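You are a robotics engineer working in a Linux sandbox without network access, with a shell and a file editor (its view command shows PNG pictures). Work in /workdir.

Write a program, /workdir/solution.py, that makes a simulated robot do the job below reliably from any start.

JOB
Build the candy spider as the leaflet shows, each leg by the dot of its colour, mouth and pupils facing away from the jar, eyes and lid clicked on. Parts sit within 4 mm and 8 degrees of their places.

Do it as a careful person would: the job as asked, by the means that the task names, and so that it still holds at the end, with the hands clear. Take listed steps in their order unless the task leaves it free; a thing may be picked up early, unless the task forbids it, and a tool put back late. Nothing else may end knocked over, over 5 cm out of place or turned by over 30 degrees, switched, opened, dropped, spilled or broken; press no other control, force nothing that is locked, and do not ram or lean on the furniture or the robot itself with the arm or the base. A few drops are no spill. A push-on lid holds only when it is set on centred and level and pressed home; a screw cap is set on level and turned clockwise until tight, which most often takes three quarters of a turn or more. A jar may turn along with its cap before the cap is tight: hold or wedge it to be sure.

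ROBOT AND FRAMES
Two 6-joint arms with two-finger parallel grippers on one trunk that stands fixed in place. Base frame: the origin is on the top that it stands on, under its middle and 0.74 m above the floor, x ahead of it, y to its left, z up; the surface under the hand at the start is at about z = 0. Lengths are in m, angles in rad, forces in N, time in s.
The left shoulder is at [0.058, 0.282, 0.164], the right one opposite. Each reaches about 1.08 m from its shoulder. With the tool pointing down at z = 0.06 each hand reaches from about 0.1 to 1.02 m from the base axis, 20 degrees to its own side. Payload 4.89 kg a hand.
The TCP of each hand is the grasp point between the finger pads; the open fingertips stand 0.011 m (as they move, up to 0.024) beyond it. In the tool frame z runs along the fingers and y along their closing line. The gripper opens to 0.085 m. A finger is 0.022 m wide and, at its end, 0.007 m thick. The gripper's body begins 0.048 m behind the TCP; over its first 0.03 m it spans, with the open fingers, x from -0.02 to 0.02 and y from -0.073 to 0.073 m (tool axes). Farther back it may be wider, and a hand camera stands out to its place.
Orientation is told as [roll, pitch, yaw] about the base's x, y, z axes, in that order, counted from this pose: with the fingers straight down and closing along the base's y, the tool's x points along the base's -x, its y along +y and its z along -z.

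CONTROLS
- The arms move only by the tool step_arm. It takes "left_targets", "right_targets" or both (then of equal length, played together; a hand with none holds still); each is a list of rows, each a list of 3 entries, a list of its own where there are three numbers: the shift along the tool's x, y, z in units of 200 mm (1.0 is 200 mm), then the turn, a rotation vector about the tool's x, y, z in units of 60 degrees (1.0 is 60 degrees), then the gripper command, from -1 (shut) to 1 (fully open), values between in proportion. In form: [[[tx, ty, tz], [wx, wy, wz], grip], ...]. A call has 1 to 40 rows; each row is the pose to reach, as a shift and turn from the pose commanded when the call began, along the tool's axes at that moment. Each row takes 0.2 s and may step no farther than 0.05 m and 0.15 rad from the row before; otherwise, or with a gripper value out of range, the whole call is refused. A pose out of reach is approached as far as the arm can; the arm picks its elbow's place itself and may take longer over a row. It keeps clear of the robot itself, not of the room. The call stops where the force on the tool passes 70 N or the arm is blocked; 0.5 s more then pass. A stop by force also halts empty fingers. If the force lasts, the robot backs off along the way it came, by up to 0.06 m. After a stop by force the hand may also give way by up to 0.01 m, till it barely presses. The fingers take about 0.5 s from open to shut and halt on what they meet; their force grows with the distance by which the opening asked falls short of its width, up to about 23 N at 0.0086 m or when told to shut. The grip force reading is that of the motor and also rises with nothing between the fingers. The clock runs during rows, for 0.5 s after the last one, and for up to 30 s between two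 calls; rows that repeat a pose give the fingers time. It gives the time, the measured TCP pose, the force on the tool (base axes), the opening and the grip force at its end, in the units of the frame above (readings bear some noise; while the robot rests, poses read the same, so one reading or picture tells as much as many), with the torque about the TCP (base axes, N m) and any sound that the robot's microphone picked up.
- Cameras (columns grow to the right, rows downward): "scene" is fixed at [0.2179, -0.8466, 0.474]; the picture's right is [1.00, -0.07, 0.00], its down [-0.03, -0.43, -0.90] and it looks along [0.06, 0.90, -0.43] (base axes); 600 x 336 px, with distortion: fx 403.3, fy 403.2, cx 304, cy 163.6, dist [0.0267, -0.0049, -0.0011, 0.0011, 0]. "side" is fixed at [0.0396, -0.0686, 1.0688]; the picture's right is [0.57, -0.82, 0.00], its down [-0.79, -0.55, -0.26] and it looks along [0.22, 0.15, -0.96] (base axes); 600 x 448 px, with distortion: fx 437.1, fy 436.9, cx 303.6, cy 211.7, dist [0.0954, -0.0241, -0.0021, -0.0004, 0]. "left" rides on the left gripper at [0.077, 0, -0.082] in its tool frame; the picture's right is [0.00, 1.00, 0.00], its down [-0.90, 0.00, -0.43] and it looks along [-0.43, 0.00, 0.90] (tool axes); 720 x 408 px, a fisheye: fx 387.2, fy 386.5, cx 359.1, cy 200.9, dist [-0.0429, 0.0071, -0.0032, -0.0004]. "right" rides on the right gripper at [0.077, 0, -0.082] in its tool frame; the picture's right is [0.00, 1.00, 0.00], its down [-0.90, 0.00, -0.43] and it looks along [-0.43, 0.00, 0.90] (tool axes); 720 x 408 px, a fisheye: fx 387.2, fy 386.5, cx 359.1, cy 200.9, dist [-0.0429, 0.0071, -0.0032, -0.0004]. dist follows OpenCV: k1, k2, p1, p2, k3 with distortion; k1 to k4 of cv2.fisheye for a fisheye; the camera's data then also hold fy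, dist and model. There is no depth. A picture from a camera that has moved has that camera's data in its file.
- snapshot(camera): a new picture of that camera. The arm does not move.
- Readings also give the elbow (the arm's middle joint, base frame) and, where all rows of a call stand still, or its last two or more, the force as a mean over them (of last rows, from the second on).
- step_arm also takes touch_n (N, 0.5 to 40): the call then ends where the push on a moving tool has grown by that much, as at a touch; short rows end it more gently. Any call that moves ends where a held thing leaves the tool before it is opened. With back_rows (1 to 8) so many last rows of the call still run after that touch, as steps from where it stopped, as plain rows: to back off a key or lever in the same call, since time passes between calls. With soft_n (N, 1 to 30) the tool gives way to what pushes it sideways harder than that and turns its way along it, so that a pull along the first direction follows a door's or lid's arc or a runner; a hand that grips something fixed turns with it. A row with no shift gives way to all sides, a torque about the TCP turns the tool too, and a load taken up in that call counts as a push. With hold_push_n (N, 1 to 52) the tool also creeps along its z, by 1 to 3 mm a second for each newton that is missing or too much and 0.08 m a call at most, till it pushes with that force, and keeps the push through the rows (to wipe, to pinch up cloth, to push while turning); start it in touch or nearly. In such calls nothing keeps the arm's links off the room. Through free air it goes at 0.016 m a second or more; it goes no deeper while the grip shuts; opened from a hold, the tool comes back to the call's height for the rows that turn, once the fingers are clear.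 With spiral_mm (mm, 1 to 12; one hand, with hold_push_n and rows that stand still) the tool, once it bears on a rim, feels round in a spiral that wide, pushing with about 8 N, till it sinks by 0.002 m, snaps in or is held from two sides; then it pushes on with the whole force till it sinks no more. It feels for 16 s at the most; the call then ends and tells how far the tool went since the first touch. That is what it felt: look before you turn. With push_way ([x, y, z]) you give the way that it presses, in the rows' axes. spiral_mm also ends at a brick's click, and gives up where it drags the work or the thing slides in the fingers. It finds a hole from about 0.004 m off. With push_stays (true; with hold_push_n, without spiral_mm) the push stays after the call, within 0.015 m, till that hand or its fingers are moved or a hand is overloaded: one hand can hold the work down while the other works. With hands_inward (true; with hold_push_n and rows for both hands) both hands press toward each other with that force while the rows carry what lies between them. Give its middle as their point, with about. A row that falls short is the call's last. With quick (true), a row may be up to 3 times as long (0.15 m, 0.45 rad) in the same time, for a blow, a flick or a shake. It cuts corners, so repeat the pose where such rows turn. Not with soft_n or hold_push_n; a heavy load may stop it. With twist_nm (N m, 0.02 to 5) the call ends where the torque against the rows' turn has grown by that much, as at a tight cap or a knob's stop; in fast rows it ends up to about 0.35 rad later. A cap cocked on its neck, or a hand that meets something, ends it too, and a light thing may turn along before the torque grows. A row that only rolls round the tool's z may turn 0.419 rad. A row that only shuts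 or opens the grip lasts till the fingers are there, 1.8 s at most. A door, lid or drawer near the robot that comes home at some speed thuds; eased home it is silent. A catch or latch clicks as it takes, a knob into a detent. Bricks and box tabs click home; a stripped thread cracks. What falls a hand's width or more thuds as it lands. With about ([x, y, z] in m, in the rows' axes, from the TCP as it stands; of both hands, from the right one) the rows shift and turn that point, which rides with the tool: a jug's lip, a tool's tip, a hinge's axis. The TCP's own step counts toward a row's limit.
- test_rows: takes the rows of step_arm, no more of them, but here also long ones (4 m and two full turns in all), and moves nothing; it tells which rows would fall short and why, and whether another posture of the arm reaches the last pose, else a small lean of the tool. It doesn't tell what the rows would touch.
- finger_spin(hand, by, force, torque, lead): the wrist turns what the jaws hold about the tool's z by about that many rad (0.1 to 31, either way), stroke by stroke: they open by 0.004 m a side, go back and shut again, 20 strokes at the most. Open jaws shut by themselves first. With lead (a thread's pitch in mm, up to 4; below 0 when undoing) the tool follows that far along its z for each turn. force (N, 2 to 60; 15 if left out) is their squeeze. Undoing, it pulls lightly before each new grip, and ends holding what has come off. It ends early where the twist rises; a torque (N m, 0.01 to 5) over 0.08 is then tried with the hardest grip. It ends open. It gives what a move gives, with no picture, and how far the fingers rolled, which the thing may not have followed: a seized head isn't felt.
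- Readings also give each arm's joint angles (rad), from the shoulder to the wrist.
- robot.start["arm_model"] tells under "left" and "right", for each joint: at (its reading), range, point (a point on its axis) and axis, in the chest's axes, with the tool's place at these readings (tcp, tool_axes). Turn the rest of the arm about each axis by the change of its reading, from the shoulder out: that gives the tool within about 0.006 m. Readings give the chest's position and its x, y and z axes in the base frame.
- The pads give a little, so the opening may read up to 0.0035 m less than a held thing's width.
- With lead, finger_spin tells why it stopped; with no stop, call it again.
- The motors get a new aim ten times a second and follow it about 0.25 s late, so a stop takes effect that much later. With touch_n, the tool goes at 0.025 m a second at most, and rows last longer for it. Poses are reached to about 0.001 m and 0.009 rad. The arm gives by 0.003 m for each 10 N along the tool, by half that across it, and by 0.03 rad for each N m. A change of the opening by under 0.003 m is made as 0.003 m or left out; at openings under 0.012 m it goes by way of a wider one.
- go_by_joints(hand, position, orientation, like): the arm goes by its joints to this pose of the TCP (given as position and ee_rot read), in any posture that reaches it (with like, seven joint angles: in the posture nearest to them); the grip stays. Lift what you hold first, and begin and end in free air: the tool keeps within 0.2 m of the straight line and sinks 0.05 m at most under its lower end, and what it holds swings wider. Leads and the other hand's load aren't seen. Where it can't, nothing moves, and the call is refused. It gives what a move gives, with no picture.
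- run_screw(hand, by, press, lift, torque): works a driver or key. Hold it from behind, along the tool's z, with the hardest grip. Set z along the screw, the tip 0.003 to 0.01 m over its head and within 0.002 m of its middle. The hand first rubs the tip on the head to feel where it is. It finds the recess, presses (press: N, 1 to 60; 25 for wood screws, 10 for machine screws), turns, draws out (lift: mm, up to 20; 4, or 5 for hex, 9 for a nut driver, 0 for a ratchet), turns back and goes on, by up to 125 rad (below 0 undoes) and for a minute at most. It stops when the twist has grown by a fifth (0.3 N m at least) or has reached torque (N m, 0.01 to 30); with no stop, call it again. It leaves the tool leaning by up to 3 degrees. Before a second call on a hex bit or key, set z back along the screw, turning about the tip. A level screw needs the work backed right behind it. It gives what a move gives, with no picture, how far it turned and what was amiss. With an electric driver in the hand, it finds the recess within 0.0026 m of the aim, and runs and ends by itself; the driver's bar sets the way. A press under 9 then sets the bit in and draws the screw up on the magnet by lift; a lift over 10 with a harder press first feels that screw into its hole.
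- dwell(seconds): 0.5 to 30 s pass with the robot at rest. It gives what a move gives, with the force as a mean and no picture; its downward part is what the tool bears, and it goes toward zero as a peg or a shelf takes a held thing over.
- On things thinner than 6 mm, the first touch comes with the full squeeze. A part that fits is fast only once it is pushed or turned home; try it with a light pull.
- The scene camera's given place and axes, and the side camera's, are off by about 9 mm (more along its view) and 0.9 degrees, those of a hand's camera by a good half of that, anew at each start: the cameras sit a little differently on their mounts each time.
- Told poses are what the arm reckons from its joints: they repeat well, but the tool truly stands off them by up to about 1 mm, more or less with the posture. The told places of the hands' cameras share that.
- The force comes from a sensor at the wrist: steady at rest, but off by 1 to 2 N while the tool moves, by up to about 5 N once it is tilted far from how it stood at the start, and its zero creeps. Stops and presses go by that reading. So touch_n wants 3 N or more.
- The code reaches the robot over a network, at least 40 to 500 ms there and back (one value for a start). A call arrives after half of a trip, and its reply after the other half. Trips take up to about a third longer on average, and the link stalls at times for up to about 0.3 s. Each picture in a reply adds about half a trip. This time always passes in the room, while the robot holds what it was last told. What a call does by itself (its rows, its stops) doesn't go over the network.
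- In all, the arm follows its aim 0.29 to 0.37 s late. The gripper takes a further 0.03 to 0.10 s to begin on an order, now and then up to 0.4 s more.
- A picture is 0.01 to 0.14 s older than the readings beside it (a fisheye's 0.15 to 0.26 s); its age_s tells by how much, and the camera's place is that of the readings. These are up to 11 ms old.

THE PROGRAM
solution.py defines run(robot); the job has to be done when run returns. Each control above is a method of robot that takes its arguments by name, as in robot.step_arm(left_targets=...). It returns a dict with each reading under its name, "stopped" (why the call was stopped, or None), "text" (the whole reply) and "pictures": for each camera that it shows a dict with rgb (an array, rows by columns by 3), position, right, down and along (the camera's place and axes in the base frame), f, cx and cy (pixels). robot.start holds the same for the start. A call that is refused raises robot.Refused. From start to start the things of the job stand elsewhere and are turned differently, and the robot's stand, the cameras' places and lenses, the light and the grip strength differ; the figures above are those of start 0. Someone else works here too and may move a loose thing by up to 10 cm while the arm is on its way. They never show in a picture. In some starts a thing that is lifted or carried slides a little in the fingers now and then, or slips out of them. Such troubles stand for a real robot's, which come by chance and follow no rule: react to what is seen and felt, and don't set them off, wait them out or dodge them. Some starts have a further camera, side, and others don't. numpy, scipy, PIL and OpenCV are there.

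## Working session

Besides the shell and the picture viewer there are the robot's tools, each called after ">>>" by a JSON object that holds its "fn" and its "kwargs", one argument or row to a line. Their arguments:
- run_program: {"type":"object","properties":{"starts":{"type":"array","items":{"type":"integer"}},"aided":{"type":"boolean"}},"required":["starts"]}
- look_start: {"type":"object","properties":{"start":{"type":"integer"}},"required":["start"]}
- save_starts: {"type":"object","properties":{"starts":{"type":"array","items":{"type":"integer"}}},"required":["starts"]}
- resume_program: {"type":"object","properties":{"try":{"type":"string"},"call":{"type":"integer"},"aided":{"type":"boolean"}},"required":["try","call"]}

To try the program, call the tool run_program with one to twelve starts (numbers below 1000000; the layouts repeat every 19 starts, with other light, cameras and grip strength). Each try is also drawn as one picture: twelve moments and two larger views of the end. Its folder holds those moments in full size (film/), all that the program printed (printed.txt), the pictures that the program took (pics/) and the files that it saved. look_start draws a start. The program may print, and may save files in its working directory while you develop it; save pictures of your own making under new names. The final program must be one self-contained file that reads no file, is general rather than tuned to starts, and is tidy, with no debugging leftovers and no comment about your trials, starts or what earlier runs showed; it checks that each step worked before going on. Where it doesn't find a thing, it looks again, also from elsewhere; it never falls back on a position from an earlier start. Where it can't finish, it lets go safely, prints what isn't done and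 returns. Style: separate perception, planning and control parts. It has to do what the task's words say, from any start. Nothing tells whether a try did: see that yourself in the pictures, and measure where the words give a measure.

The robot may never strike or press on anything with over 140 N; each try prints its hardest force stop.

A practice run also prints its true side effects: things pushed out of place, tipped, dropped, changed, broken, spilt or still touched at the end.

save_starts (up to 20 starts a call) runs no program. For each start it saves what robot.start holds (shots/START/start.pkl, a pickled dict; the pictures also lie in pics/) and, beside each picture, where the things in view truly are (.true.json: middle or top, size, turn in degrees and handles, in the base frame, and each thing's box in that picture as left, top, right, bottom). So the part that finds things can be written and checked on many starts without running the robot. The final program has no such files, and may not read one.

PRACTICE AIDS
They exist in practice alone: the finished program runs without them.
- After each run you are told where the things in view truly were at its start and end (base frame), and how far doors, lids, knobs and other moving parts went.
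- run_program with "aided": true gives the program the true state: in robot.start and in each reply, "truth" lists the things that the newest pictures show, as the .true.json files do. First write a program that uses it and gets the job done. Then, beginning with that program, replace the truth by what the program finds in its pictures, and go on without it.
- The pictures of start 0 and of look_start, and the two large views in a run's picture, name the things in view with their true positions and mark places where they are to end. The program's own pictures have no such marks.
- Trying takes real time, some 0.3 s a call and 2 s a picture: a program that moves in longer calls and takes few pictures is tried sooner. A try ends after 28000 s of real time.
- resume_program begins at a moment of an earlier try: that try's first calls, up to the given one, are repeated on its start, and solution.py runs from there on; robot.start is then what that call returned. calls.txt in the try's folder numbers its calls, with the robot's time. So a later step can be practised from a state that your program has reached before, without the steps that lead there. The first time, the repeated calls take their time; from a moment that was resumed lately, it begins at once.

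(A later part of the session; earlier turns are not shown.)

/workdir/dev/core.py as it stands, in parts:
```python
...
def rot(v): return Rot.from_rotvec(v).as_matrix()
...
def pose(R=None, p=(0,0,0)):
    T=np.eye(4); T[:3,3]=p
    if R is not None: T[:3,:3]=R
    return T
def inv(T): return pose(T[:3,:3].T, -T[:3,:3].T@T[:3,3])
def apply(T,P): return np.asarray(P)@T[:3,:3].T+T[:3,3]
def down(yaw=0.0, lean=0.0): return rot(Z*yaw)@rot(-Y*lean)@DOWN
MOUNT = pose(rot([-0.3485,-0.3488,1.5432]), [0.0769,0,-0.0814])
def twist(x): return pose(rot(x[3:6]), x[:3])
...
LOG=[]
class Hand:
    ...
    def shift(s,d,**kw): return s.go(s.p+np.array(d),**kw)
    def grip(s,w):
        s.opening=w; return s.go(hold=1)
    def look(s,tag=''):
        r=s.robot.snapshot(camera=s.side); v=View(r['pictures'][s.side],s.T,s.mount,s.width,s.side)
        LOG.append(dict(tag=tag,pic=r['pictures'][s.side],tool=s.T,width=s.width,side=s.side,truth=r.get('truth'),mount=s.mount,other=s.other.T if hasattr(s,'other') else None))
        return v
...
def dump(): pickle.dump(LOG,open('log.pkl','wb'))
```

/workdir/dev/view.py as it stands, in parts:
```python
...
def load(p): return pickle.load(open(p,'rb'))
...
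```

View /workdir/v/a.png

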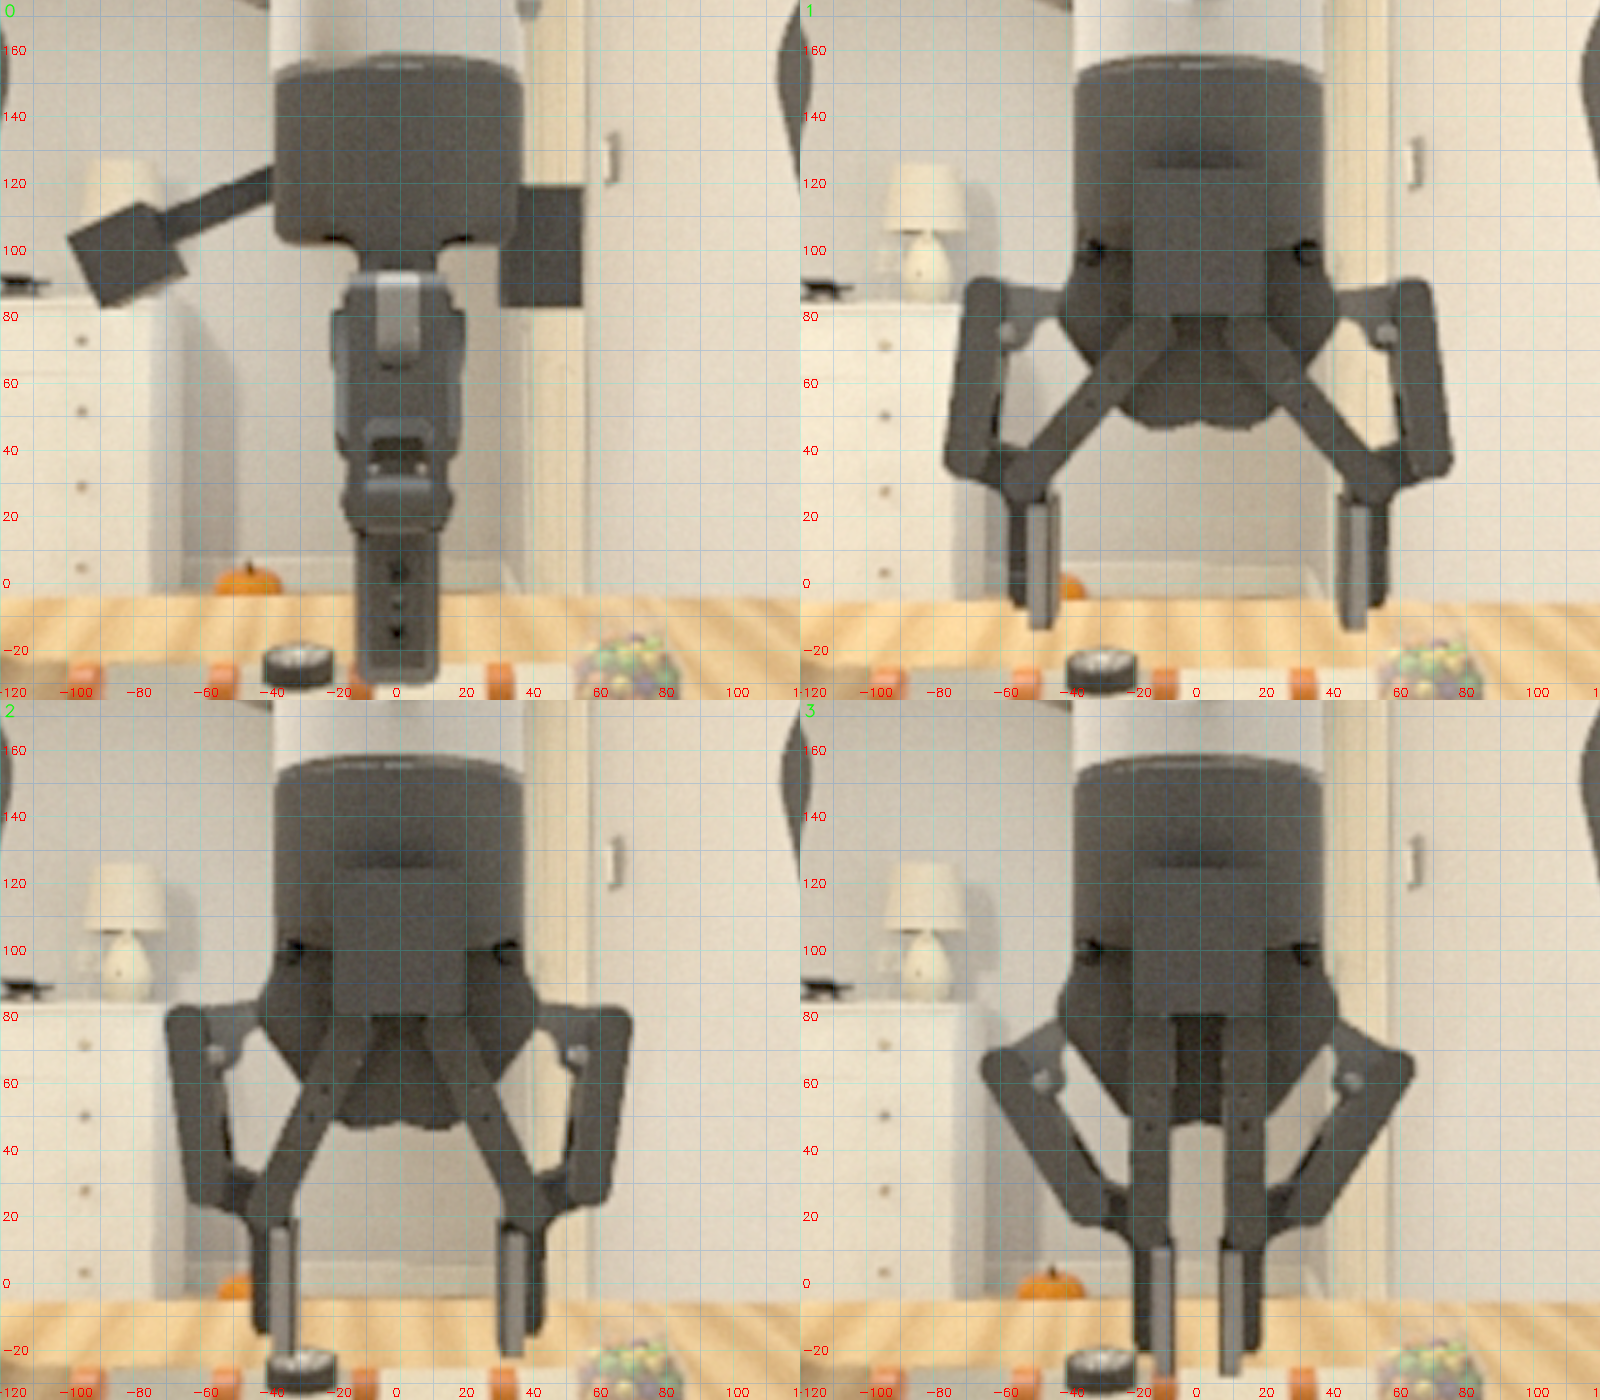

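```bash
cd /workdir && cat > dev/kin.py <<'EOF'
import numpy as np
from core import *
def unit(v): return v/np.linalg.norm(v,axis=-1,keepdims=True)
def ik(side,T):
    s=1 if side=='left' else -1
    base=np.array([0.06,0.42*s,0.164]); z=T[:3,2]
    W=T[:3,3]-0.242*z; d=W-base; rho=np.hypot(d[0],d[1])
    if rho<0.135: return None
    pan=np.arctan2(d[1],d[0])+s*np.arcsin(0.134/rho)
    u=np.array([np.cos(pan),np.sin(pan),0]); n=np.cross(Z,u)
    a5=unit(np.cross(z,n)); w1=W-0.1*a5
    f,h=(w1-base)@u,(w1-base)[2]; r=np.hypot(f,h)
    if r>0.816: return None
    al=np.arccos((0.425**2+r*r-0.392**2)/(2*0.425*r)); el=np.arctan2(h,f)+al
    elbow=base+0.425*(np.cos(el)*u+np.sin(el)*Z)
    q3=np.pi-np.arccos((0.425**2+0.392**2-r*r)/(2*0.425*0.392))
    q7=s*np.arctan2(T[:3,1]@a5*-1,-T[:3,0]@a5)
    return dict(base=base,u=u,n=n*-s,a5=a5,W=W,w1=w1,elbow=elbow,q=[-s*pan,np.pi/2-el,q3,q7],z=z,T=T)
def caps(k):
    b,n,e=k['base'],k['n'],k['elbow']; w1=k['w1']-n*0.127
    up=unit(e-b); fo=unit(w1-n*0.007-e)
    return {'base':(b-Z*0.164,b+Z*0.02,0.06),'lump':(b+n*0.038,b+n*0.158,0.06),'upper':(b+n*0.138,b+n*0.138+up*0.4,0.05),
      'elb':(e+n*0.027,e+n*0.147,0.055),'fore':(e+n*0.007,w1,0.038),'w1':(w1-n*0.02,w1+n*0.12,0.04),'w2':(k['w1']-k['a5']*0.01,k['W']+k['a5']*0.01,0.04),'w3':(k['W']-k['z']*0.02,k['W']+k['z']*0.1,0.04)}
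def tip(w): return np.interp(w,[0,0.022,0.04,0.06,0.085],[0.024,0.024,0.0225,0.019,0.011])
def boxes(w):
    t=tip(w); h=w/2; B=[]
    for s in (1,-1):
        for x,y0,y1,z0,z1 in ((0.011,h,h+0.0075,t-0.04,t),(0.008,h,h+0.0135,t-0.04,t-0.006),(0.016,h-0.002,h+0.034,t-0.065,t-0.04),(0.018,0.0,max(h+0.034,0.066),t-0.105,t-0.062)):
            B.append([[-x,min(s*y0,s*y1),z0],[x,max(s*y0,s*y1),z1]])
    B+=[[[-0.02,-0.043,-0.1],[0.02,0.043,-0.048]],[[-0.038,-0.038,-0.16],[0.038,0.038,-0.1]],[[0.063,-0.015,-0.115],[0.1,0.015,-0.082]],[[-0.055,-0.02,-0.12],[-0.03,0.02,-0.083]]]
    return np.array(B)
def chain(a,b,r):
    n=int(np.linalg.norm(b-a)/0.015)+2
    return np.c_[np.linspace(a,b,n),np.full(n,r)]
def boxdist(T,B,S):
    P=apply(inv(T),S[:,:3])[:,None]; q=np.maximum(B[None,:,0]-P,P-B[None,:,1])
    return np.linalg.norm(np.maximum(q,0),axis=2)+np.minimum(q.max(2),0)-S[:,3:]
def sphdist(A,S): return np.linalg.norm(A[:,None,:3]-S[None,:,:3],axis=2)-A[:,3:]-S[None,:,3]
EOF
cat > /tmp/m.py <<'EOF'
import sys,re; sys.path.insert(0,'dev')
from view import *; from kin import *
t=load('runs/008_start1/tests.pkl')
for side,k in (('left','L'),('right','R')):
    for x in (t[0],t[-1]): print(side,np.round(ik(side,x[k])['q'],3),x['q'+k])
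rows=[]
for x in t:
    side=x['side']; oth='right' if side=='left' else 'left'
    k=ik(side,x['Ts'][2]); m=re.search(r'row ([0-9, ]+) \(row (\d): ([^;]*); short by ([0-9.]+)',x['text'])
    if m and m.group(1)!='3': continue
    if k is None: rows.append((side,-9,'noik',m and m.group(3))); continue
    C=caps(k); O=caps(ik(oth,x['R' if side=='left' else 'L'])); d={}
    for nm,c in list((('own'+a,C[a]) for a in ('base','lump','upper')))+list(O.items()):
        S=chain(*c); bd=boxdist(x['Ts'][2],boxes(x['w']),S).min(0); d['hand%d-'%bd.argmin()+nm]=bd.min()
        for a in ('w1','w2','w3')+(('fore',) if not nm.startswith('own') else ()): d[a+'-'+nm]=sphdist(chain(*C[a]),S).min()
    key=min(d,key=d.get); rows.append((side,round(d[key]*1000),key,m and (m.group(3)[-12:],m.group(4)),np.round(k['q'],2).tolist()))
for r in sorted(rows,key=lambda r:r[:2]):
    if -8<r[1] and (r[3] or r[1]<35): print(r)
EOF
python3 /tmp/m.py
```

```text
left [ 0.109 -0.32   1.955  0.111] [ 0.108 -0.319  0.     1.955  1.632  1.576  0.11 ]
left [-1.048 -0.338  1.713 -0.149] [-1.047 -0.339  0.     1.712  1.374  1.564 -0.147]
right [-0.227 -0.547  1.954 -0.231] [-0.229 -0.548  0.     1.955  1.412  1.569 -0.232]
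right [0.7   0.031 1.792 0.103] [0.7   0.031 0.    1.792 1.82  1.573 0.103]
('left', -3, 'hand3-ownlump', ("robot's body", '0.047'), [-0.24, -1.03, 2.85, 1.82])
('left', -1, 'w1-ownbase', ("robot's body", '0.052'), [0.05, -1.04, 2.86, -1.61])
('left', 0, 'hand7-ownlump', ("robot's body", '0.024'), [-0.18, -1.0, 2.75, -1.83])
('left', 1, 'hand7-ownlump', ("robot's body", '0.021'), [0.56, -1.21, 2.78, -1.35])
('left', 1, 'hand10-ownlump', ("robot's body", '0.007'), [1.25, -0.75, 2.72, 0.24])
('left', 4, 'hand10-ownlump', ("robot's body", '0.033'), [-0.78, -0.94, 2.83, -0.62])
('left', 5, 'hand7-ownlump', ("robot's body", '0.019'), [-0.06, -1.0, 2.65, -1.8])
('left', 5, 'hand3-ownlump', ("robot's body", '0.02'), [-0.49, -0.96, 2.76, 1.2])
('left', 10, 'w1-ownbase', ("robot's body", '0.03'), [0.26, -0.48, 2.85, 1.21])
('left', 10, 'w1-ownbase', ("robot's body", '0.032'), [0.46, -0.72, 2.84, 2.34])
('left', 11, 'hand3-ownlump', ("robot's body", '0.012'), [-0.14, -0.96, 2.73, 1.03])
('left', 11, 'hand10-ownlump', ("robot's body", '0.015'), [0.16, -0.93, 2.79, -1.02])
('left', 13, 'hand10-ownlump', ("robot's body", '0.006'), [0.41, -0.59, 2.57, -0.1])
('left', 13, 'hand3-ownlump', ("robot's body", '0.016'), [-0.22, -1.04, 2.79, 2.17])
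('left', 14, 'hand3-ownlump', ("robot's body", '0.011'), [0.76, -0.9, 2.77, 2.0])
('left', 14, 'hand10-ownlump', None, [-0.05, -0.76, 2.71, 0.41])
('left', 17, 'hand6-ownlump', ("robot's body", '0.009'), [-0.46, -0.53, 2.57, -2.33])
('left', 18, 'hand10-ownlump', None, [0.52, -0.51, 2.7, 0.26])
('left', 19, 'hand7-ownlump', ("robot's body", '0.009'), [-0.26, -0.93, 2.64, -1.46])
('left', 19, 'hand7-ownlump', ("robot's body", '0.01'), [-0.32, -0.91, 2.7, -1.5])
('left', 20, 'hand7-ownlump', None, [0.58, -0.93, 2.69, -1.68])
('left', 20, 'w1-ownbase', ("robot's body", '0.019'), [-0.11, -0.63, 2.81, -0.42])
('left', 21, 'hand7-ownlump', ("robot's body", '0.016'), [-0.44, -0.85, 2.8, -1.61])
('left', 21, 'hand7-ownlump', ("robot's body", '0.007'), [0.19, -0.9, 2.68, -1.33])
('left', 21, 'hand3-ownlump', ("robot's body", '0.007'), [-0.36, -0.91, 2.78, 1.55])
('left', 22, 'hand10-ownlump', None, [-0.54, -0.71, 2.74, 0.56])
('left', 25, 'hand10-ownlump', None, [-0.2, -0.5, 2.71, -0.58])
('left', 26, 'hand3-ownlump', None, [-0.31, -0.69, 2.64, 2.08])
('left', 29, 'w1-ownbase', ("robot's body", '0.011'), [-0.35, -0.78, 2.79, -2.79])
('left', 29, 'hand7-ownlump', None, [0.34, -0.88, 2.64, -1.75])
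('left', 29, 'w1-ownbase', ("robot's body", '0.011'), [0.64, -0.78, 2.79, 2.39])
('left', 31, 'hand10-ownlump', None, [-0.09, -0.36, 2.67, 0.15])
('left', 32, 'hand10-ownlump', None, [0.06, -0.52, 2.7, 0.88])
('left', 32, 'hand7-ownlump', None, [-0.85, -0.37, 2.62, -1.16])
('left', 32, 'w1-ownbase', ("robot's body", '0.007'), [0.04, -0.65, 2.78, 2.05])
('left', 33, 'hand10-ownlump', None, [0.85, -0.64, 2.56, 0.44])
('left', 33, 'w1-ownbase', ("robot's body", '0.006'), [0.8, -0.54, 2.78, 0.66])
('left', 34, 'hand10-ownlump', None, [0.22, -0.59, 2.75, 0.48])
('right', -3, 'hand3-lump', ('he other arm', '0.03'), [1.22, 0.51, 1.78, 1.9])
('right', -2, 'hand2-lump', ('he other arm', '0.015'), [0.99, 0.92, 0.86, 0.14])
('right', 0, 'w2-upper', ('he other arm', '0.023'), [1.33, 0.56, 1.63, 1.64])
('right', 1, 'w2-upper', ('he other arm', '0.005'), [1.19, 0.55, 1.69, 2.01])
('right', 3, 'hand10-upper', ('he other arm', '0.07'), [1.39, 0.49, 1.7, 2.86])
('right', 9, 'w2-upper', None, [1.26, 0.43, 1.74, -0.53])
('right', 12, 'hand10-lump', None, [1.36, 0.52, 1.67, 2.96])
('right', 13, 'w3-upper', None, [1.39, 0.68, 1.41, 0.86])
('right', 18, 'hand7-lump', None, [1.33, 0.57, 1.73, -0.72])
('right', 24, 'hand3-lump', None, [1.07, 0.53, 1.79, 0.25])
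('right', 24, 'w3-upper', None, [1.4, 0.58, 1.57, 0.49])
('right', 26, 'hand11-lump', None, [1.35, 0.57, 1.74, -0.26])
('right', 27, 'w2-upper', None, [1.26, 0.43, 1.8, -0.19])
('right', 50, 'hand6-lump', ("robot's body", '0.107'), [1.43, 0.48, 1.68, -0.16])
```

```bash
cd /workdir && cat > /tmp/m.py <<'EOF'
import sys,re; sys.path.insert(0,'dev')
from kin import *
p=np.array([0.222,0.32,0.052]); c=p-[0,0,0.012]
for yaw in (1.571,-1.571):
  for lx,ly in ((0,0),(0,0.2),(0,0.35),(0.2,0.2)):
    R=rot([lx,ly,0])@down(yaw); T=pose(R,c-R[:,2]*0.012); k=ik('left',T); C=caps(k)
    print(yaw,lx,ly,min(boxdist(T,boxes(0.06),chain(*C[a])).min() for a in ('base','lump','upper')),np.round(k['q'],2))
EOF
python3 /tmp/m.py
cat dev/core.py > solution.py; cat >> solution.py <<'EOF'
def run(robot):
    L,R=Hand(robot,'left'),Hand(robot,'right'); L.other=R; R.other=L
    try: go(robot,L,R)
    finally: dump()
def tru(h,name):
    h.look(); print('TRUTH',[(t['centre'],t['yaw'],t['tilt']) for t in LOG[-1]['truth'] if t['name'] in name])
def go(robot,L,R):
    L.mount=MOUNT@twist(np.r_[np.array([0.6218,5.7357,3.7112])/1000,np.radians([-0.4891,-0.4147,0.2585])])
    R.mount=MOUNT@twist(np.r_[np.array([-0.512,-1.9337,-2.3114])/1000,np.radians([-0.5207,0.1289,-0.5564])])
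    L.go([0.40,0.35,0.35]); R.go([0.35,-0.35,0.35])
    B=np.array([0.354,-0.0094,0.028])
    def pick(h,c,R_,w,up=0.2):
        c=np.array(c); h.go([c[0],c[1],up],R_); h.grip(w); h.go(c+[0,0,0.02],R_); h.go(c,R_,v=0.01); h.grip(0); T=h.T; h.shift([0,0,0.03],v=0.01); h.go([c[0],c[1],up]); return T
    print('== jar')
    T=pick(R,[0.514,-0.291,0.06],down(0),0.08)
    J=B+[0.0785,0,0]; R.go([J[0],J[1],0.2],down(0)); R.go([J[0],J[1],0.054+0.028+0.004],down(0)); R.look('jar_hover')
    R.shift([0,0,-0.03],v=0.004,touch_n=5); tru(R,['globe jar','spider body']); R.grip(0.08); R.go([J[0],J[1],0.2]); tru(R,['globe jar','spider body'])
    print('== lid')
    T=pick(R,[0.338,-0.415,0.0305],down(0),0.065)
    R.go([J[0],J[1],0.2],down(0)); R.go([J[0],J[1],0.125],down(0)); R.look('lid_hover')
    R.shift([0,0,-0.03],v=0.004,touch_n=4); tru(R,['globe jar','cobweb lid'])
    for f in (10,15,20):
        R.go(hold=4,hold_push_n=f); tru(R,['globe jar','cobweb lid'])
    R.grip(0.065); R.go([J[0],J[1],0.2]); tru(R,['globe jar','cobweb lid','spider body'])
    print('== leg')
    T=pick(R,[0.264,-0.222,0.0865],down(-1.571),0.032)
    a=np.radians(-73); u=np.array([np.cos(a),np.sin(a),0]); c=B+u*(0.038+0.0278); c[2]=T[2,3]+0.002
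    R.go([c[0],c[1],0.2],down(a))
    n=np.cross(Z,u)
    for off in (0*u,0.0007*u,0.0015*u,-0.0007*u,-0.0015*u,0.0007*n,0.0015*n,-0.0015*n,0.003*n):
        print('-- off',off)
        R.go(c+off+[0,0,0.03],down(a)); R.go(c+off+[0,0,0.019],down(a)); print('   err',(R.p-c)@u,(R.p-c)@n); R.shift([0,0,-0.022],v=0.004,touch_n=4); print('   depth left',R.p[2]-c[2]); tru(R,['spider body'])
        if R.p[2]-c[2]>0.005 and np.linalg.norm(off)>0.002:
            R.go(hold=2,hold_push_n=8,spiral_mm=4); print('   depth left',R.p[2]-c[2]); tru(R,['spider body','short spider leg'])
            break
        R.shift([0,0,0.01],v=0.01)
    R.grip(0.022); R.shift([0,0,0.08]); tru(R,['spider body','short spider leg'])
    R.go([0.35,-0.35,0.35],down())
EOF
```

```text
1.571 0 0 0.012031157922459748 [-0.23 -0.9   2.82  1.34]
1.571 0 0.2 0.036649292034281966 [-0.17 -0.59  2.72  1.41]
1.571 0 0.35 0.05201745351747547 [-0.14 -0.41  2.65  1.44]
1.571 0.2 0.2 0.06427071930561215 [ 0.07 -0.45  2.68  1.67]
-1.571 0 0 0.0120326252405496 [-0.23 -0.9   2.82 -1.8 ]
-1.571 0 0.2 0.03664521025486654 [-0.17 -0.59  2.72 -1.74]
-1.571 0 0.35 0.0520130512847847 [-0.14 -0.41  2.65 -1.7 ]
-1.571 0.2 0.2 0.06427545271651651 [ 0.07 -0.45  2.68 -1.48]
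```

>>> {"fn": "run_program", "kwargs": {
  "starts": [1],
  "aided": true
}}

```text
start 1: the program ran to its end; ended at 144 s after 96 calls; force stops 0; side effects: none; picture: runs/009_start1/film.png
truly, at the start (base frame, m): spider body middle [0.368, -0.01, 0.017], turned -90.0 degrees; long spider leg middle [0.264, 0.22, 0.051], turned 90.0 degrees; short spider leg middle [0.264, -0.23, 0.044], turned -90.0 degrees; short spider leg middle [0.324, -0.23, 0.044], turned -90.0 degrees; long spider leg middle [0.324, 0.22, 0.051], turned 90.0 degrees; long spider leg middle [0.384, 0.22, 0.051], turned 90.0 degrees; short spider leg middle [0.384, -0.23, 0.044], turned -90.0 degrees; short spider leg middle [0.444, -0.23, 0.044], turned -90.0 degrees; long spider leg middle [0.444, 0.22, 0.051], turned 90.0 degrees; spider head middle [0.222, 0.32, 0.04], turned 91.0 degrees; globe jar middle [0.514, -0.291, 0.044], turned 14.0 degrees; googly eye middle [0.39, 0.412, 0.017], turned 73.0 degrees; googly eye middle [0.531, 0.327, 0.017], turned 179.0 degrees; cobweb lid middle [0.338, -0.415, 0.014], turned 50.0 degrees; candy spider leaflet middle [0.644, -0.01, 0.133], turned -90.0 degrees; spider board middle [0.374, -0.01, 0.014], turned -90.0 degrees
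truly, at the end (base frame, m): spider body middle [0.37, -0.014, 0.017], turned -89.0 degrees; long spider leg middle [0.264, 0.22, 0.051], turned 90.0 degrees; short spider leg middle [0.378, -0.084, 0.044], turned -74.0 degrees; short spider leg middle [0.324, -0.23, 0.044], turned -90.0 degrees; long spider leg middle [0.324, 0.22, 0.051], turned 90.0 degrees; long spider leg middle [0.384, 0.22, 0.051], turned 90.0 degrees; short spider leg middle [0.384, -0.23, 0.044], turned -90.0 degrees; short spider leg middle [0.444, -0.23, 0.044], turned -90.0 degrees; long spider leg middle [0.444, 0.22, 0.051], turned 90.0 degrees; spider head middle [0.222, 0.32, 0.04], turned 91.0 degrees; globe jar middle [0.434, -0.012, 0.05], turned 14.0 degrees; googly eye middle [0.39, 0.412, 0.017], turned 73.0 degrees; googly eye middle [0.531, 0.327, 0.017], turned 179.0 degrees; cobweb lid middle [0.434, -0.012, 0.086], turned 53.0 degrees
   
-- off [-0.0014 -0.0004  0.    ]
right t=110.4 [ 0.3717 -0.0729  0.1181] [0.002, 0.0, -1.276] F [-0.7 -0.2 -0.5] M [ 0.03 -0.1  -0.01] w 0.012 30.8   
right t=111.5 [ 0.3722 -0.0729  0.1077] [0.002, 0.001, -1.276] F [-0.8 -0.5  1.1] M [ 0.03 -0.07  0.04] w 0.012 30.3   
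   err 0.0002465170296065656 -0.0011608566913665457
right t=112.8 [ 0.3723 -0.0729  0.1077] [0.002, 0.001, -1.276] F [-0.5  0.1  1.4] M [ 0.05 -0.06  0.02] w 0.012 30.3 stopped in row 3 (right hand): the force on the tool changed by as much as was asked; the commanded pose now lies on the row's line, as far along as the tool got  {'touch_n': 4}
   depth left 0.01920000000000001
TRUTH [([0.369, -0.01, 0.017], -90.0, 0)]
right t=114.2 [ 0.3719 -0.0731  0.1182] [0.002, 0.0, -1.276] F [-0.3 -0.2 -0.5] M [ 0.04 -0.05 -0.02] w 0.012 31.0   
-- off [ 0.0029  0.0009 -0.    ]
right t=115.3 [ 0.3766 -0.0713  0.1182] [0.002, 0.001, -1.276] F [-0.8 -0.5 -0.4] M [ 0.09 -0.11 -0.02] w 0.012 31.1   
right t=116.4 [ 0.3759 -0.0712  0.1072] [-0.007, -0.005, -1.269] F [-1.  -1.   0.9] M [ 0.08 -0.01  0.05] w 0.012 30.2   
   err -0.00029742574805646457 0.002874502803725375
right t=117.7 [ 0.375  -0.0712  0.1053] [-0.007, -0.004, -1.271] F [-2.  -0.3 -1. ] M [ 0.08 -0.06  0.04] w 0.012 30.8 stopped in row 3 (right hand): the force on the tool changed by as much as was asked; the commanded pose now lies on the row's line, as far along as the tool got  {'touch_n': 4}
   depth left 0.01680000000000001
TRUTH [([0.369, -0.01, 0.017], -90.0, 0)]
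right t=137.5 [ 0.3771 -0.074   0.0919] [-0.012, 0.0, -1.297] F [-6.5  2.1  8.5] M [0.06 0.25 0.07] w 0.012 30.4  ['the right tool went since the first touch: [0.0015, -0.0029, -0.0015]'] {'hold_push_n': 8, 'spiral_mm': 4}
   depth left 0.0034000000000000002
TRUTH [([0.37, -0.014, 0.017], -89.0, 0), ([0.378, -0.084, 0.044], -74.0, 2), ([0.324, -0.23, 0.044], -90.0, 0), ([0.384, -0.23, 0.044], -90.0, 0), ([0.444, -0.23, 0.044], -90.0, 0)]
right t=139.8 [ 0.3772 -0.0739  0.0919] [-0.014, -0.002, -1.297] F [-0.7 -0.3  0.3] M [ 0.04 -0.1  -0.01] w 0.022 0.0   
right t=141.1 [ 0.3771 -0.0761  0.1686] [-0.003, -0.002, -1.306] F [-0.7 -0.5 -0.3] M [ 0.09 -0.1   0.  ] w 0.022 0.1   
TRUTH [([0.37, -0.014, 0.017], -89.0, 0), ([0.378, -0.084, 0.044], -74.0, 0), ([0.324, -0.23, 0.044], -90.0, 0), ([0.384, -0.23, 0.044], -90.0, 0), ([0.444, -0.23, 0.044], -90.0, 0)]
right t=144.4 [ 0.3508 -0.3493  0.351 ] [-0.002, 0.0, 0.002] F [-0.1  0.4  0. ] M [-0.05  0.01  0.  ] w 0.022 0.1
```

```bash
cd /workdir && sed 's/stopped in row.*tool got/STOP/' runs/009_start1/printed.txt | sed -n '3,85p' | cut -c1-250; sed 's/stopped in row.*tool got/STOP/' runs/009_start1/printed.txt | grep -E "err|depth|off"
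```

```text
== jar
right t=6.2 [ 0.5141 -0.291   0.1993] [0.0, 0.005, 0.002] F [-0.6 -0.2 -0.4] M [ 0.03 -0.09 -0.01] w 0.0852 0.1   
right t=7.8 [ 0.5142 -0.2912  0.1994] [0.001, 0.004, 0.002] F [-0.7 -0.5 -0.4] M [ 0.06 -0.1   0.  ] w 0.08 0.0   
right t=9.2 [ 0.5134 -0.2917  0.0805] [-0.005, 0.0, 0.002] F [ 0.  -0.3  0.4] M [ 0.06 -0.01 -0.01] w 0.08 0.0   
right t=10.8 [ 0.5142 -0.2908  0.06  ] [0.003, 0.001, -0.007] F [-0.1 -0.5  0.1] M [ 0.09 -0.01 -0.01] w 0.08 0.0   
right t=12.9 [ 0.5144 -0.2908  0.0604] [0.003, 0.0, -0.007] F [-0.6 -0.4  2.4] M [ 0.06  0.03 -0.01] w 0.0572 30.8   
right t=14.4 [ 0.5139 -0.2907  0.0896] [0.003, 0.001, -0.007] F [ 0.  -0.4 -1.9] M [ 0.06 -0.01 -0.02] w 0.0572 30.2   
right t=15.9 [ 0.5142 -0.2907  0.1999] [0.003, 0.001, -0.007] F [-0.8 -0.7 -2.1] M [ 0.09 -0.09 -0.01] w 0.0572 30.7   
right t=18.2 [ 0.4314 -0.0095  0.1997] [-0.002, 0.002, 0.0] F [-0.3 -0.4 -1.6] M [ 0.06 -0.05 -0.01] w 0.0572 30.7   
right t=19.8 [ 0.4336 -0.01    0.0861] [-0.002, 0.002, 0.0] F [-0.6 -0.4 -1.1] M [ 0.06 -0.09  0.01] w 0.0572 30.3   
right t=21.6 [ 0.4332 -0.0097  0.081 ] [0.0, 0.005, 0.002] F [-1.4 -0.6 -1.2] M [ 0.13 -0.04 -0.01] w 0.0572 30.7 STOP  {'touch_n': 5}
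TRUTH [([0.369, -0.01, 0.017], -90.0, 0), ([0.434, -0.01, 0.065], 14.0, 0)]
right t=23.4 [ 0.4331 -0.0097  0.081 ] [0.003, -0.004, 0.002] F [-0.6 -0.4 -0.6] M [ 0.08 -0.09 -0.02] w 0.0804 0.0   
right t=24.9 [ 0.4332 -0.0097  0.1995] [0.003, -0.005, 0.002] F [-0.4 -0.5 -0.8] M [ 0.07 -0.06  0.02] w 0.0804 0.1   
TRUTH [([0.369, -0.01, 0.017], -90.0, 0), ([0.432, -0.01, 0.05], 13.0, 0)]
== lid
right t=28.3 [ 0.3376 -0.4151  0.2021] [-0.002, 0.002, 0.002] F [-0.4 -0.5  0.3] M [ 0.08 -0.06  0.  ] w 0.0804 0.0   
right t=29.8 [ 0.3375 -0.4151  0.2022] [-0.003, 0.003, 0.002] F [-0.1 -0.2  0. ] M [ 0.06 -0.02 -0.02] w 0.0656 0.0   
right t=31.7 [ 0.3385 -0.4145  0.0502] [0.0, 0.0, 0.002] F [ 0.1 -0.5 -0.4] M [0.08 0.   0.01] w 0.0656 0.0   
right t=33.0 [ 0.3378 -0.415   0.0306] [0.0, -0.002, -0.007] F [-0.1 -0.3 -0.4] M [ 0.03 -0.01 -0.01] w 0.0652 0.1   
right t=35.2 [ 0.3377 -0.415   0.0307] [0.0, -0.002, -0.007] F [-0.5  0.  -0.1] M [-0.02 -0.08 -0.01] w 0.0456 30.3   
right t=36.7 [ 0.3377 -0.4148  0.0604] [0.0, 0.0, -0.007] F [-0.5 -0.3 -0.7] M [ 0.06 -0.1  -0.01] w 0.0456 30.8   
right t=38.4 [ 0.3383 -0.4149  0.1997] [0.0, -0.002, -0.007] F [-0.7 -0.6 -0.6] M [ 0.09 -0.12 -0.04] w 0.0456 30.1   
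right t=41.3 [ 0.43   -0.0095  0.1996] [-0.003, -0.002, 0.002] F [-0.3 -0.4 -0.5] M [ 0.05 -0.07 -0.02] w 0.0456 30.9   
right t=42.6 [ 0.4336 -0.0094  0.1253] [0.005, 0.004, 0.002] F [-0.5  0.2 -0.2] M [ 0.   -0.12  0.  ] w 0.0456 31.1   
right t=44.9 [ 0.4335 -0.009   0.1121] [0.004, 0.004, 0.002] F [-0.2 -0.2  0.6] M [ 0.03 -0.06  0.  ] w 0.0456 30.7 STOP  {'touch_n': 4}
TRUTH [([0.432, -0.01, 0.05], 13.0, 0), ([0.434, -0.01, 0.095], 51.0, 1)]
right t=47.1 [ 0.434  -0.0087  0.1109] [0.002, 0.005, 0.002] F [-0.9 -1.2  9.2] M [-0.12  0.14  0.01] w 0.0456 31.0   {'hold_push_n': 10}
TRUTH [([0.432, -0.01, 0.05], 13.0, 0), ([0.435, -0.009, 0.094], 51.0, 4)]
right t=49.3 [ 0.4337 -0.0089  0.1079] [0.003, 0.007, 0.002] F [-0.3 -0.6  2.4] M [ 0.01 -0.01  0.  ] w 0.0456 30.7   {'hold_push_n': 15}
TRUTH [([0.433, -0.01, 0.05], 13.0, 1), ([0.434, -0.01, 0.089], 52.0, 10)]
right t=51.5 [ 0.4341 -0.0087  0.1024] [0.005, -0.009, 0.002] F [-2.1 -2.  18.2] M [-0.05 -0.28 -0.02] w 0.0456 30.6  ['heard: snap'] {'hold_push_n': 20}
TRUTH [([0.433, -0.01, 0.051], 13.0, 2), ([0.435, -0.009, 0.086], 51.0, 3)]
right t=54.2 [ 0.4345 -0.0087  0.1025] [0.005, -0.01, 0.002] F [-1.  -0.8 -0.6] M [ 0.13 -0.17 -0.01] w 0.0652 0.1   
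right t=55.7 [ 0.4329 -0.0092  0.1924] [0.002, 0.003, 0.002] F [-0.6 -0.4 -0.6] M [ 0.07 -0.11  0.  ] w 0.0652 0.0   
   SHORT [ 0.4325 -0.0094  0.2   ]
TRUTH [([0.369, -0.01, 0.017], -90.0, 0), ([0.432, -0.01, 0.05], 13.0, 0), ([0.432, -0.01, 0.086], 51.0, 0)]
== leg
right t=59.5 [ 0.2635 -0.2219  0.1992] [0.004, 0.0, -1.571] F [-0.6  0.  -0.2] M [ 0.01 -0.08  0.  ] w 0.0652 0.0   
right t=61.0 [ 0.2636 -0.222   0.1992] [-0.002, 0.0, -1.576] F [-0.3 -0.4 -0.4] M [ 0.06 -0.06  0.  ] w 0.0324 0.0   
right t=62.5 [ 0.2639 -0.2219  0.1071] [-0.004, 0.0, -1.567] F [-0.4  0.  -0.1] M [ 0.   -0.05 -0.01] w 0.0324 0.0   
right t=64.0 [ 0.2649 -0.2223  0.0864] [0.005, 0.001, -1.567] F [-0.4 -0.4 -0.2] M [ 0.05 -0.07  0.02] w 0.0324 0.1   
right t=65.5 [ 0.2648 -0.2223  0.0865] [0.005, 0.001, -1.566] F [-0.7 -0.3  0.1] M [ 0.03 -0.05  0.02] w 0.012 30.6   
right t=67.0 [ 0.2642 -0.2224  0.1165] [0.007, 0.002, -1.567] F [-0.4 -0.3 -0.6] M [ 0.06 -0.06 -0.01] w 0.012 30.7   
right t=68.3 [ 0.2643 -0.2224  0.1996] [0.007, 0.002, -1.567] F [-0.3 -0.7 -0.4] M [ 0.1  -0.06 -0.02] w 0.012 30.8   
right t=70.2 [ 0.3739 -0.0717  0.199 ] [0.002, 0.0, -1.278] F [-1.1 -0.8 -0.1] M [ 0.11 -0.18 -0.02] w 0.012 30.8   
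-- off [ 0. -0.  0.]
right t=71.5 [ 0.373  -0.0727  0.1194] [-0.003, -0.002, -1.278] F [-0.8 -0.3 -0.2] M [ 0.03 -0.11  0.01] w 0.012 30.1   
right t=72.6 [ 0.3733 -0.0727  0.1078] [-0.003, 0.0, -1.269] F [-0.5 -0.4 -0.5] M [ 0.07 -0.07 -0.01] w 0.012 31.0   
   err 0.0003768649536089768 -5.0447118862614263e-05
right t=74.7 [ 0.3735 -0.0723  0.086 ] [-0.002, 0.002, -1.269] F [-0.5 -0.4  1.1] M [ 0.09 -0.07  0.02] w 0.012 30.4   {'touch_n': 4}
   depth left -0.0025000000000000022
TRUTH [([0.369, -0.01, 0.017], -90.0, 0)]
right t=76.1 [ 0.3733 -0.0723  0.0952] [0.0, 0.0, -1.27] F [-0.2 -0.1 -0.8] M [ 0.05 -0.06 -0.02] w 0.012 31.2   
-- off [ 0.0002 -0.0007  0.    ]
right t=77.2 [ 0.3735 -0.0734  0.1189] [-0.002, 0.0, -1.269] F [-0.6 -0.1 -0.5] M [ 0.02 -0.09 -0.02] w 0.012 30.8   
right t=78.3 [ 0.3735 -0.0728  0.1073] [-0.002, 0.0, -1.279] F [-0.4 -0.6 -0.3] M [ 0.1  -0.06 -0.01] w 0.012 30.5   
   err 0.000530969770149824 0.00011157666185769725
right t=80.4 [ 0.3734 -0.0724  0.0859] [-0.002, 0.002, -1.278] F [-0.2 -0.2  0.9] M [0.06 0.03 0.01] w 0.012 30.4   {'touch_n': 4}
   depth left -0.002599999999999991
TRUTH [([0.369, -0.01, 0.017], -90.0, 0)]
right t=81.8 [ 0.3733 -0.0725  0.0955] [0.0, 0.0, -1.279] F [-0.5 -0.4 -0.2] M [ 0.08 -0.11 -0.03] w 0.012 31.0   
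-- off [ 0.0004 -0.0014  0.    ]
right t=82.9 [ 0.3737 -0.0742  0.1183] [-0.002, 0.0, -1.278] F [-0.4  0.2 -0.5] M [-0.03 -0.06 -0.01] w 0.012 30.6   
right t=84.0 [ 0.3739 -0.074   0.1079] [0.005, 0.0, -1.269] F [-0.6 -0.2 -0.2] M [ 0.05 -0.09  0.  ] w 0.012 30.7   
   err 0.0017954841591945577 0.00014325251857564043
right t=85.5 [ 0.3736 -0.074   0.1018] [0.007, 0.0, -1.27] F [-0.5  0.   1.2] M [ 0.05 -0.08 -0.01] w 0.012 30.6 STOP  {'touch_n': 4}
   depth left 0.013300000000000006
TRUTH [([0.369, -0.01, 0.017], -90.0, 0)]
right t=87.0 [ 0.3739 -0.0738  0.1121] [0.007, 0.0, -1.27] F [-0.3 -0.6 -0.5] M [ 0.1  -0.05  0.  ] w 0.012 30.7   
-- off [-0.0002  0.0007 -0.    ]
right t=88.1 [ 0.3729 -0.0713  0.1181] [-0.002, 0.0, -1.271] F [-0.2 -0.6 -0.8] M [ 0.1  -0.04 -0.01] w 0.012 31.0   
right t=89.2 [ 0.3731 -0.0716  0.1079] [-0.002, 0.0, -1.279] F [-0.5 -0.5 -0.2] M [ 0.07 -0.08  0.  ] w 0.012 31.0   
   err -0.000733544618894923 7.990080513975816e-05
right t=91.1 [ 0.3733 -0.0716  0.094 ] [-0.002, 0.0, -1.277] F [-0.1 -0.2  1.1] M [ 0.02 -0.08  0.03] w 0.012 30.6 STOP  {'touch_n': 4}
   depth left 0.005500000000000005
TRUTH [([0.369, -0.01, 0.017], -90.0, 0)]
right t=92.5 [ 0.3732 -0.0716  0.1036] [-0.002, 0.0, -1.279] F [-0.3 -0.3 -0.3] M [ 0.05 -0.05 -0.01] w 0.012 30.7   
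-- off [-0.0004  0.0014 -0.    ]
right t=93.6 [ 0.3729 -0.0708  0.1186] [-0.002, 0.0, -1.271] F [-0.9 -0.2 -0.7] M [ 0.02 -0.13  0.  ] w 0.012 31.0   
right t=94.7 [ 0.3728 -0.0709  0.1079] [0.005, 0.0, -1.28] F [-0.8 -0.3 -0.2] M [ 0.04 -0.14 -0.01] w 0.012 31.1   
   err -0.0014906694594858517 -2.3304283432073615e-06
right t=96.7 [ 0.3727 -0.0713  0.094 ] [0.003, -0.002, -1.276] F [ 0.2 -0.5  1. ] M [ 0.05 -0.09  0.01] w 0.012 30.7 STOP  {'touch_n': 4}
-- off [ 0. -0.  0.]
   err 0.0003768649536089768 -5.0447118862614263e-05
   depth left -0.0025000000000000022
-- off [ 0.0002 -0.0007  0.    ]
   err 0.000530969770149824 0.00011157666185769725
   depth left -0.002599999999999991
-- off [ 0.0004 -0.0014  0.    ]
   err 0.0017954841591945577 0.00014325251857564043
   depth left 0.013300000000000006
-- off [-0.0002  0.0007 -0.    ]
   err -0.000733544618894923 7.990080513975816e-05
   depth left 0.005500000000000005
-- off [-0.0004  0.0014 -0.    ]
   err -0.0014906694594858517 -2.3304283432073615e-06
   depth left 0.005500000000000005
-- off [ 0.0007  0.0002 -0.    ]
   err 0.0001484478677646121 0.00022852534374679124
   depth left 0.005299999999999999
-- off [ 0.0014  0.0004 -0.    ]
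   err -9.580714643870991e-05 0.00113975500087861
   depth left 0.005400000000000002
-- off [-0.0014 -0.0004  0.    ]
   err 0.0002465170296065656 -0.0011608566913665457
   depth left 0.01920000000000001
-- off [ 0.0029  0.0009 -0.    ]
   err -0.00029742574805646457 0.002874502803725375
   depth left 0.01680000000000001
   depth left 0.0034000000000000002
```

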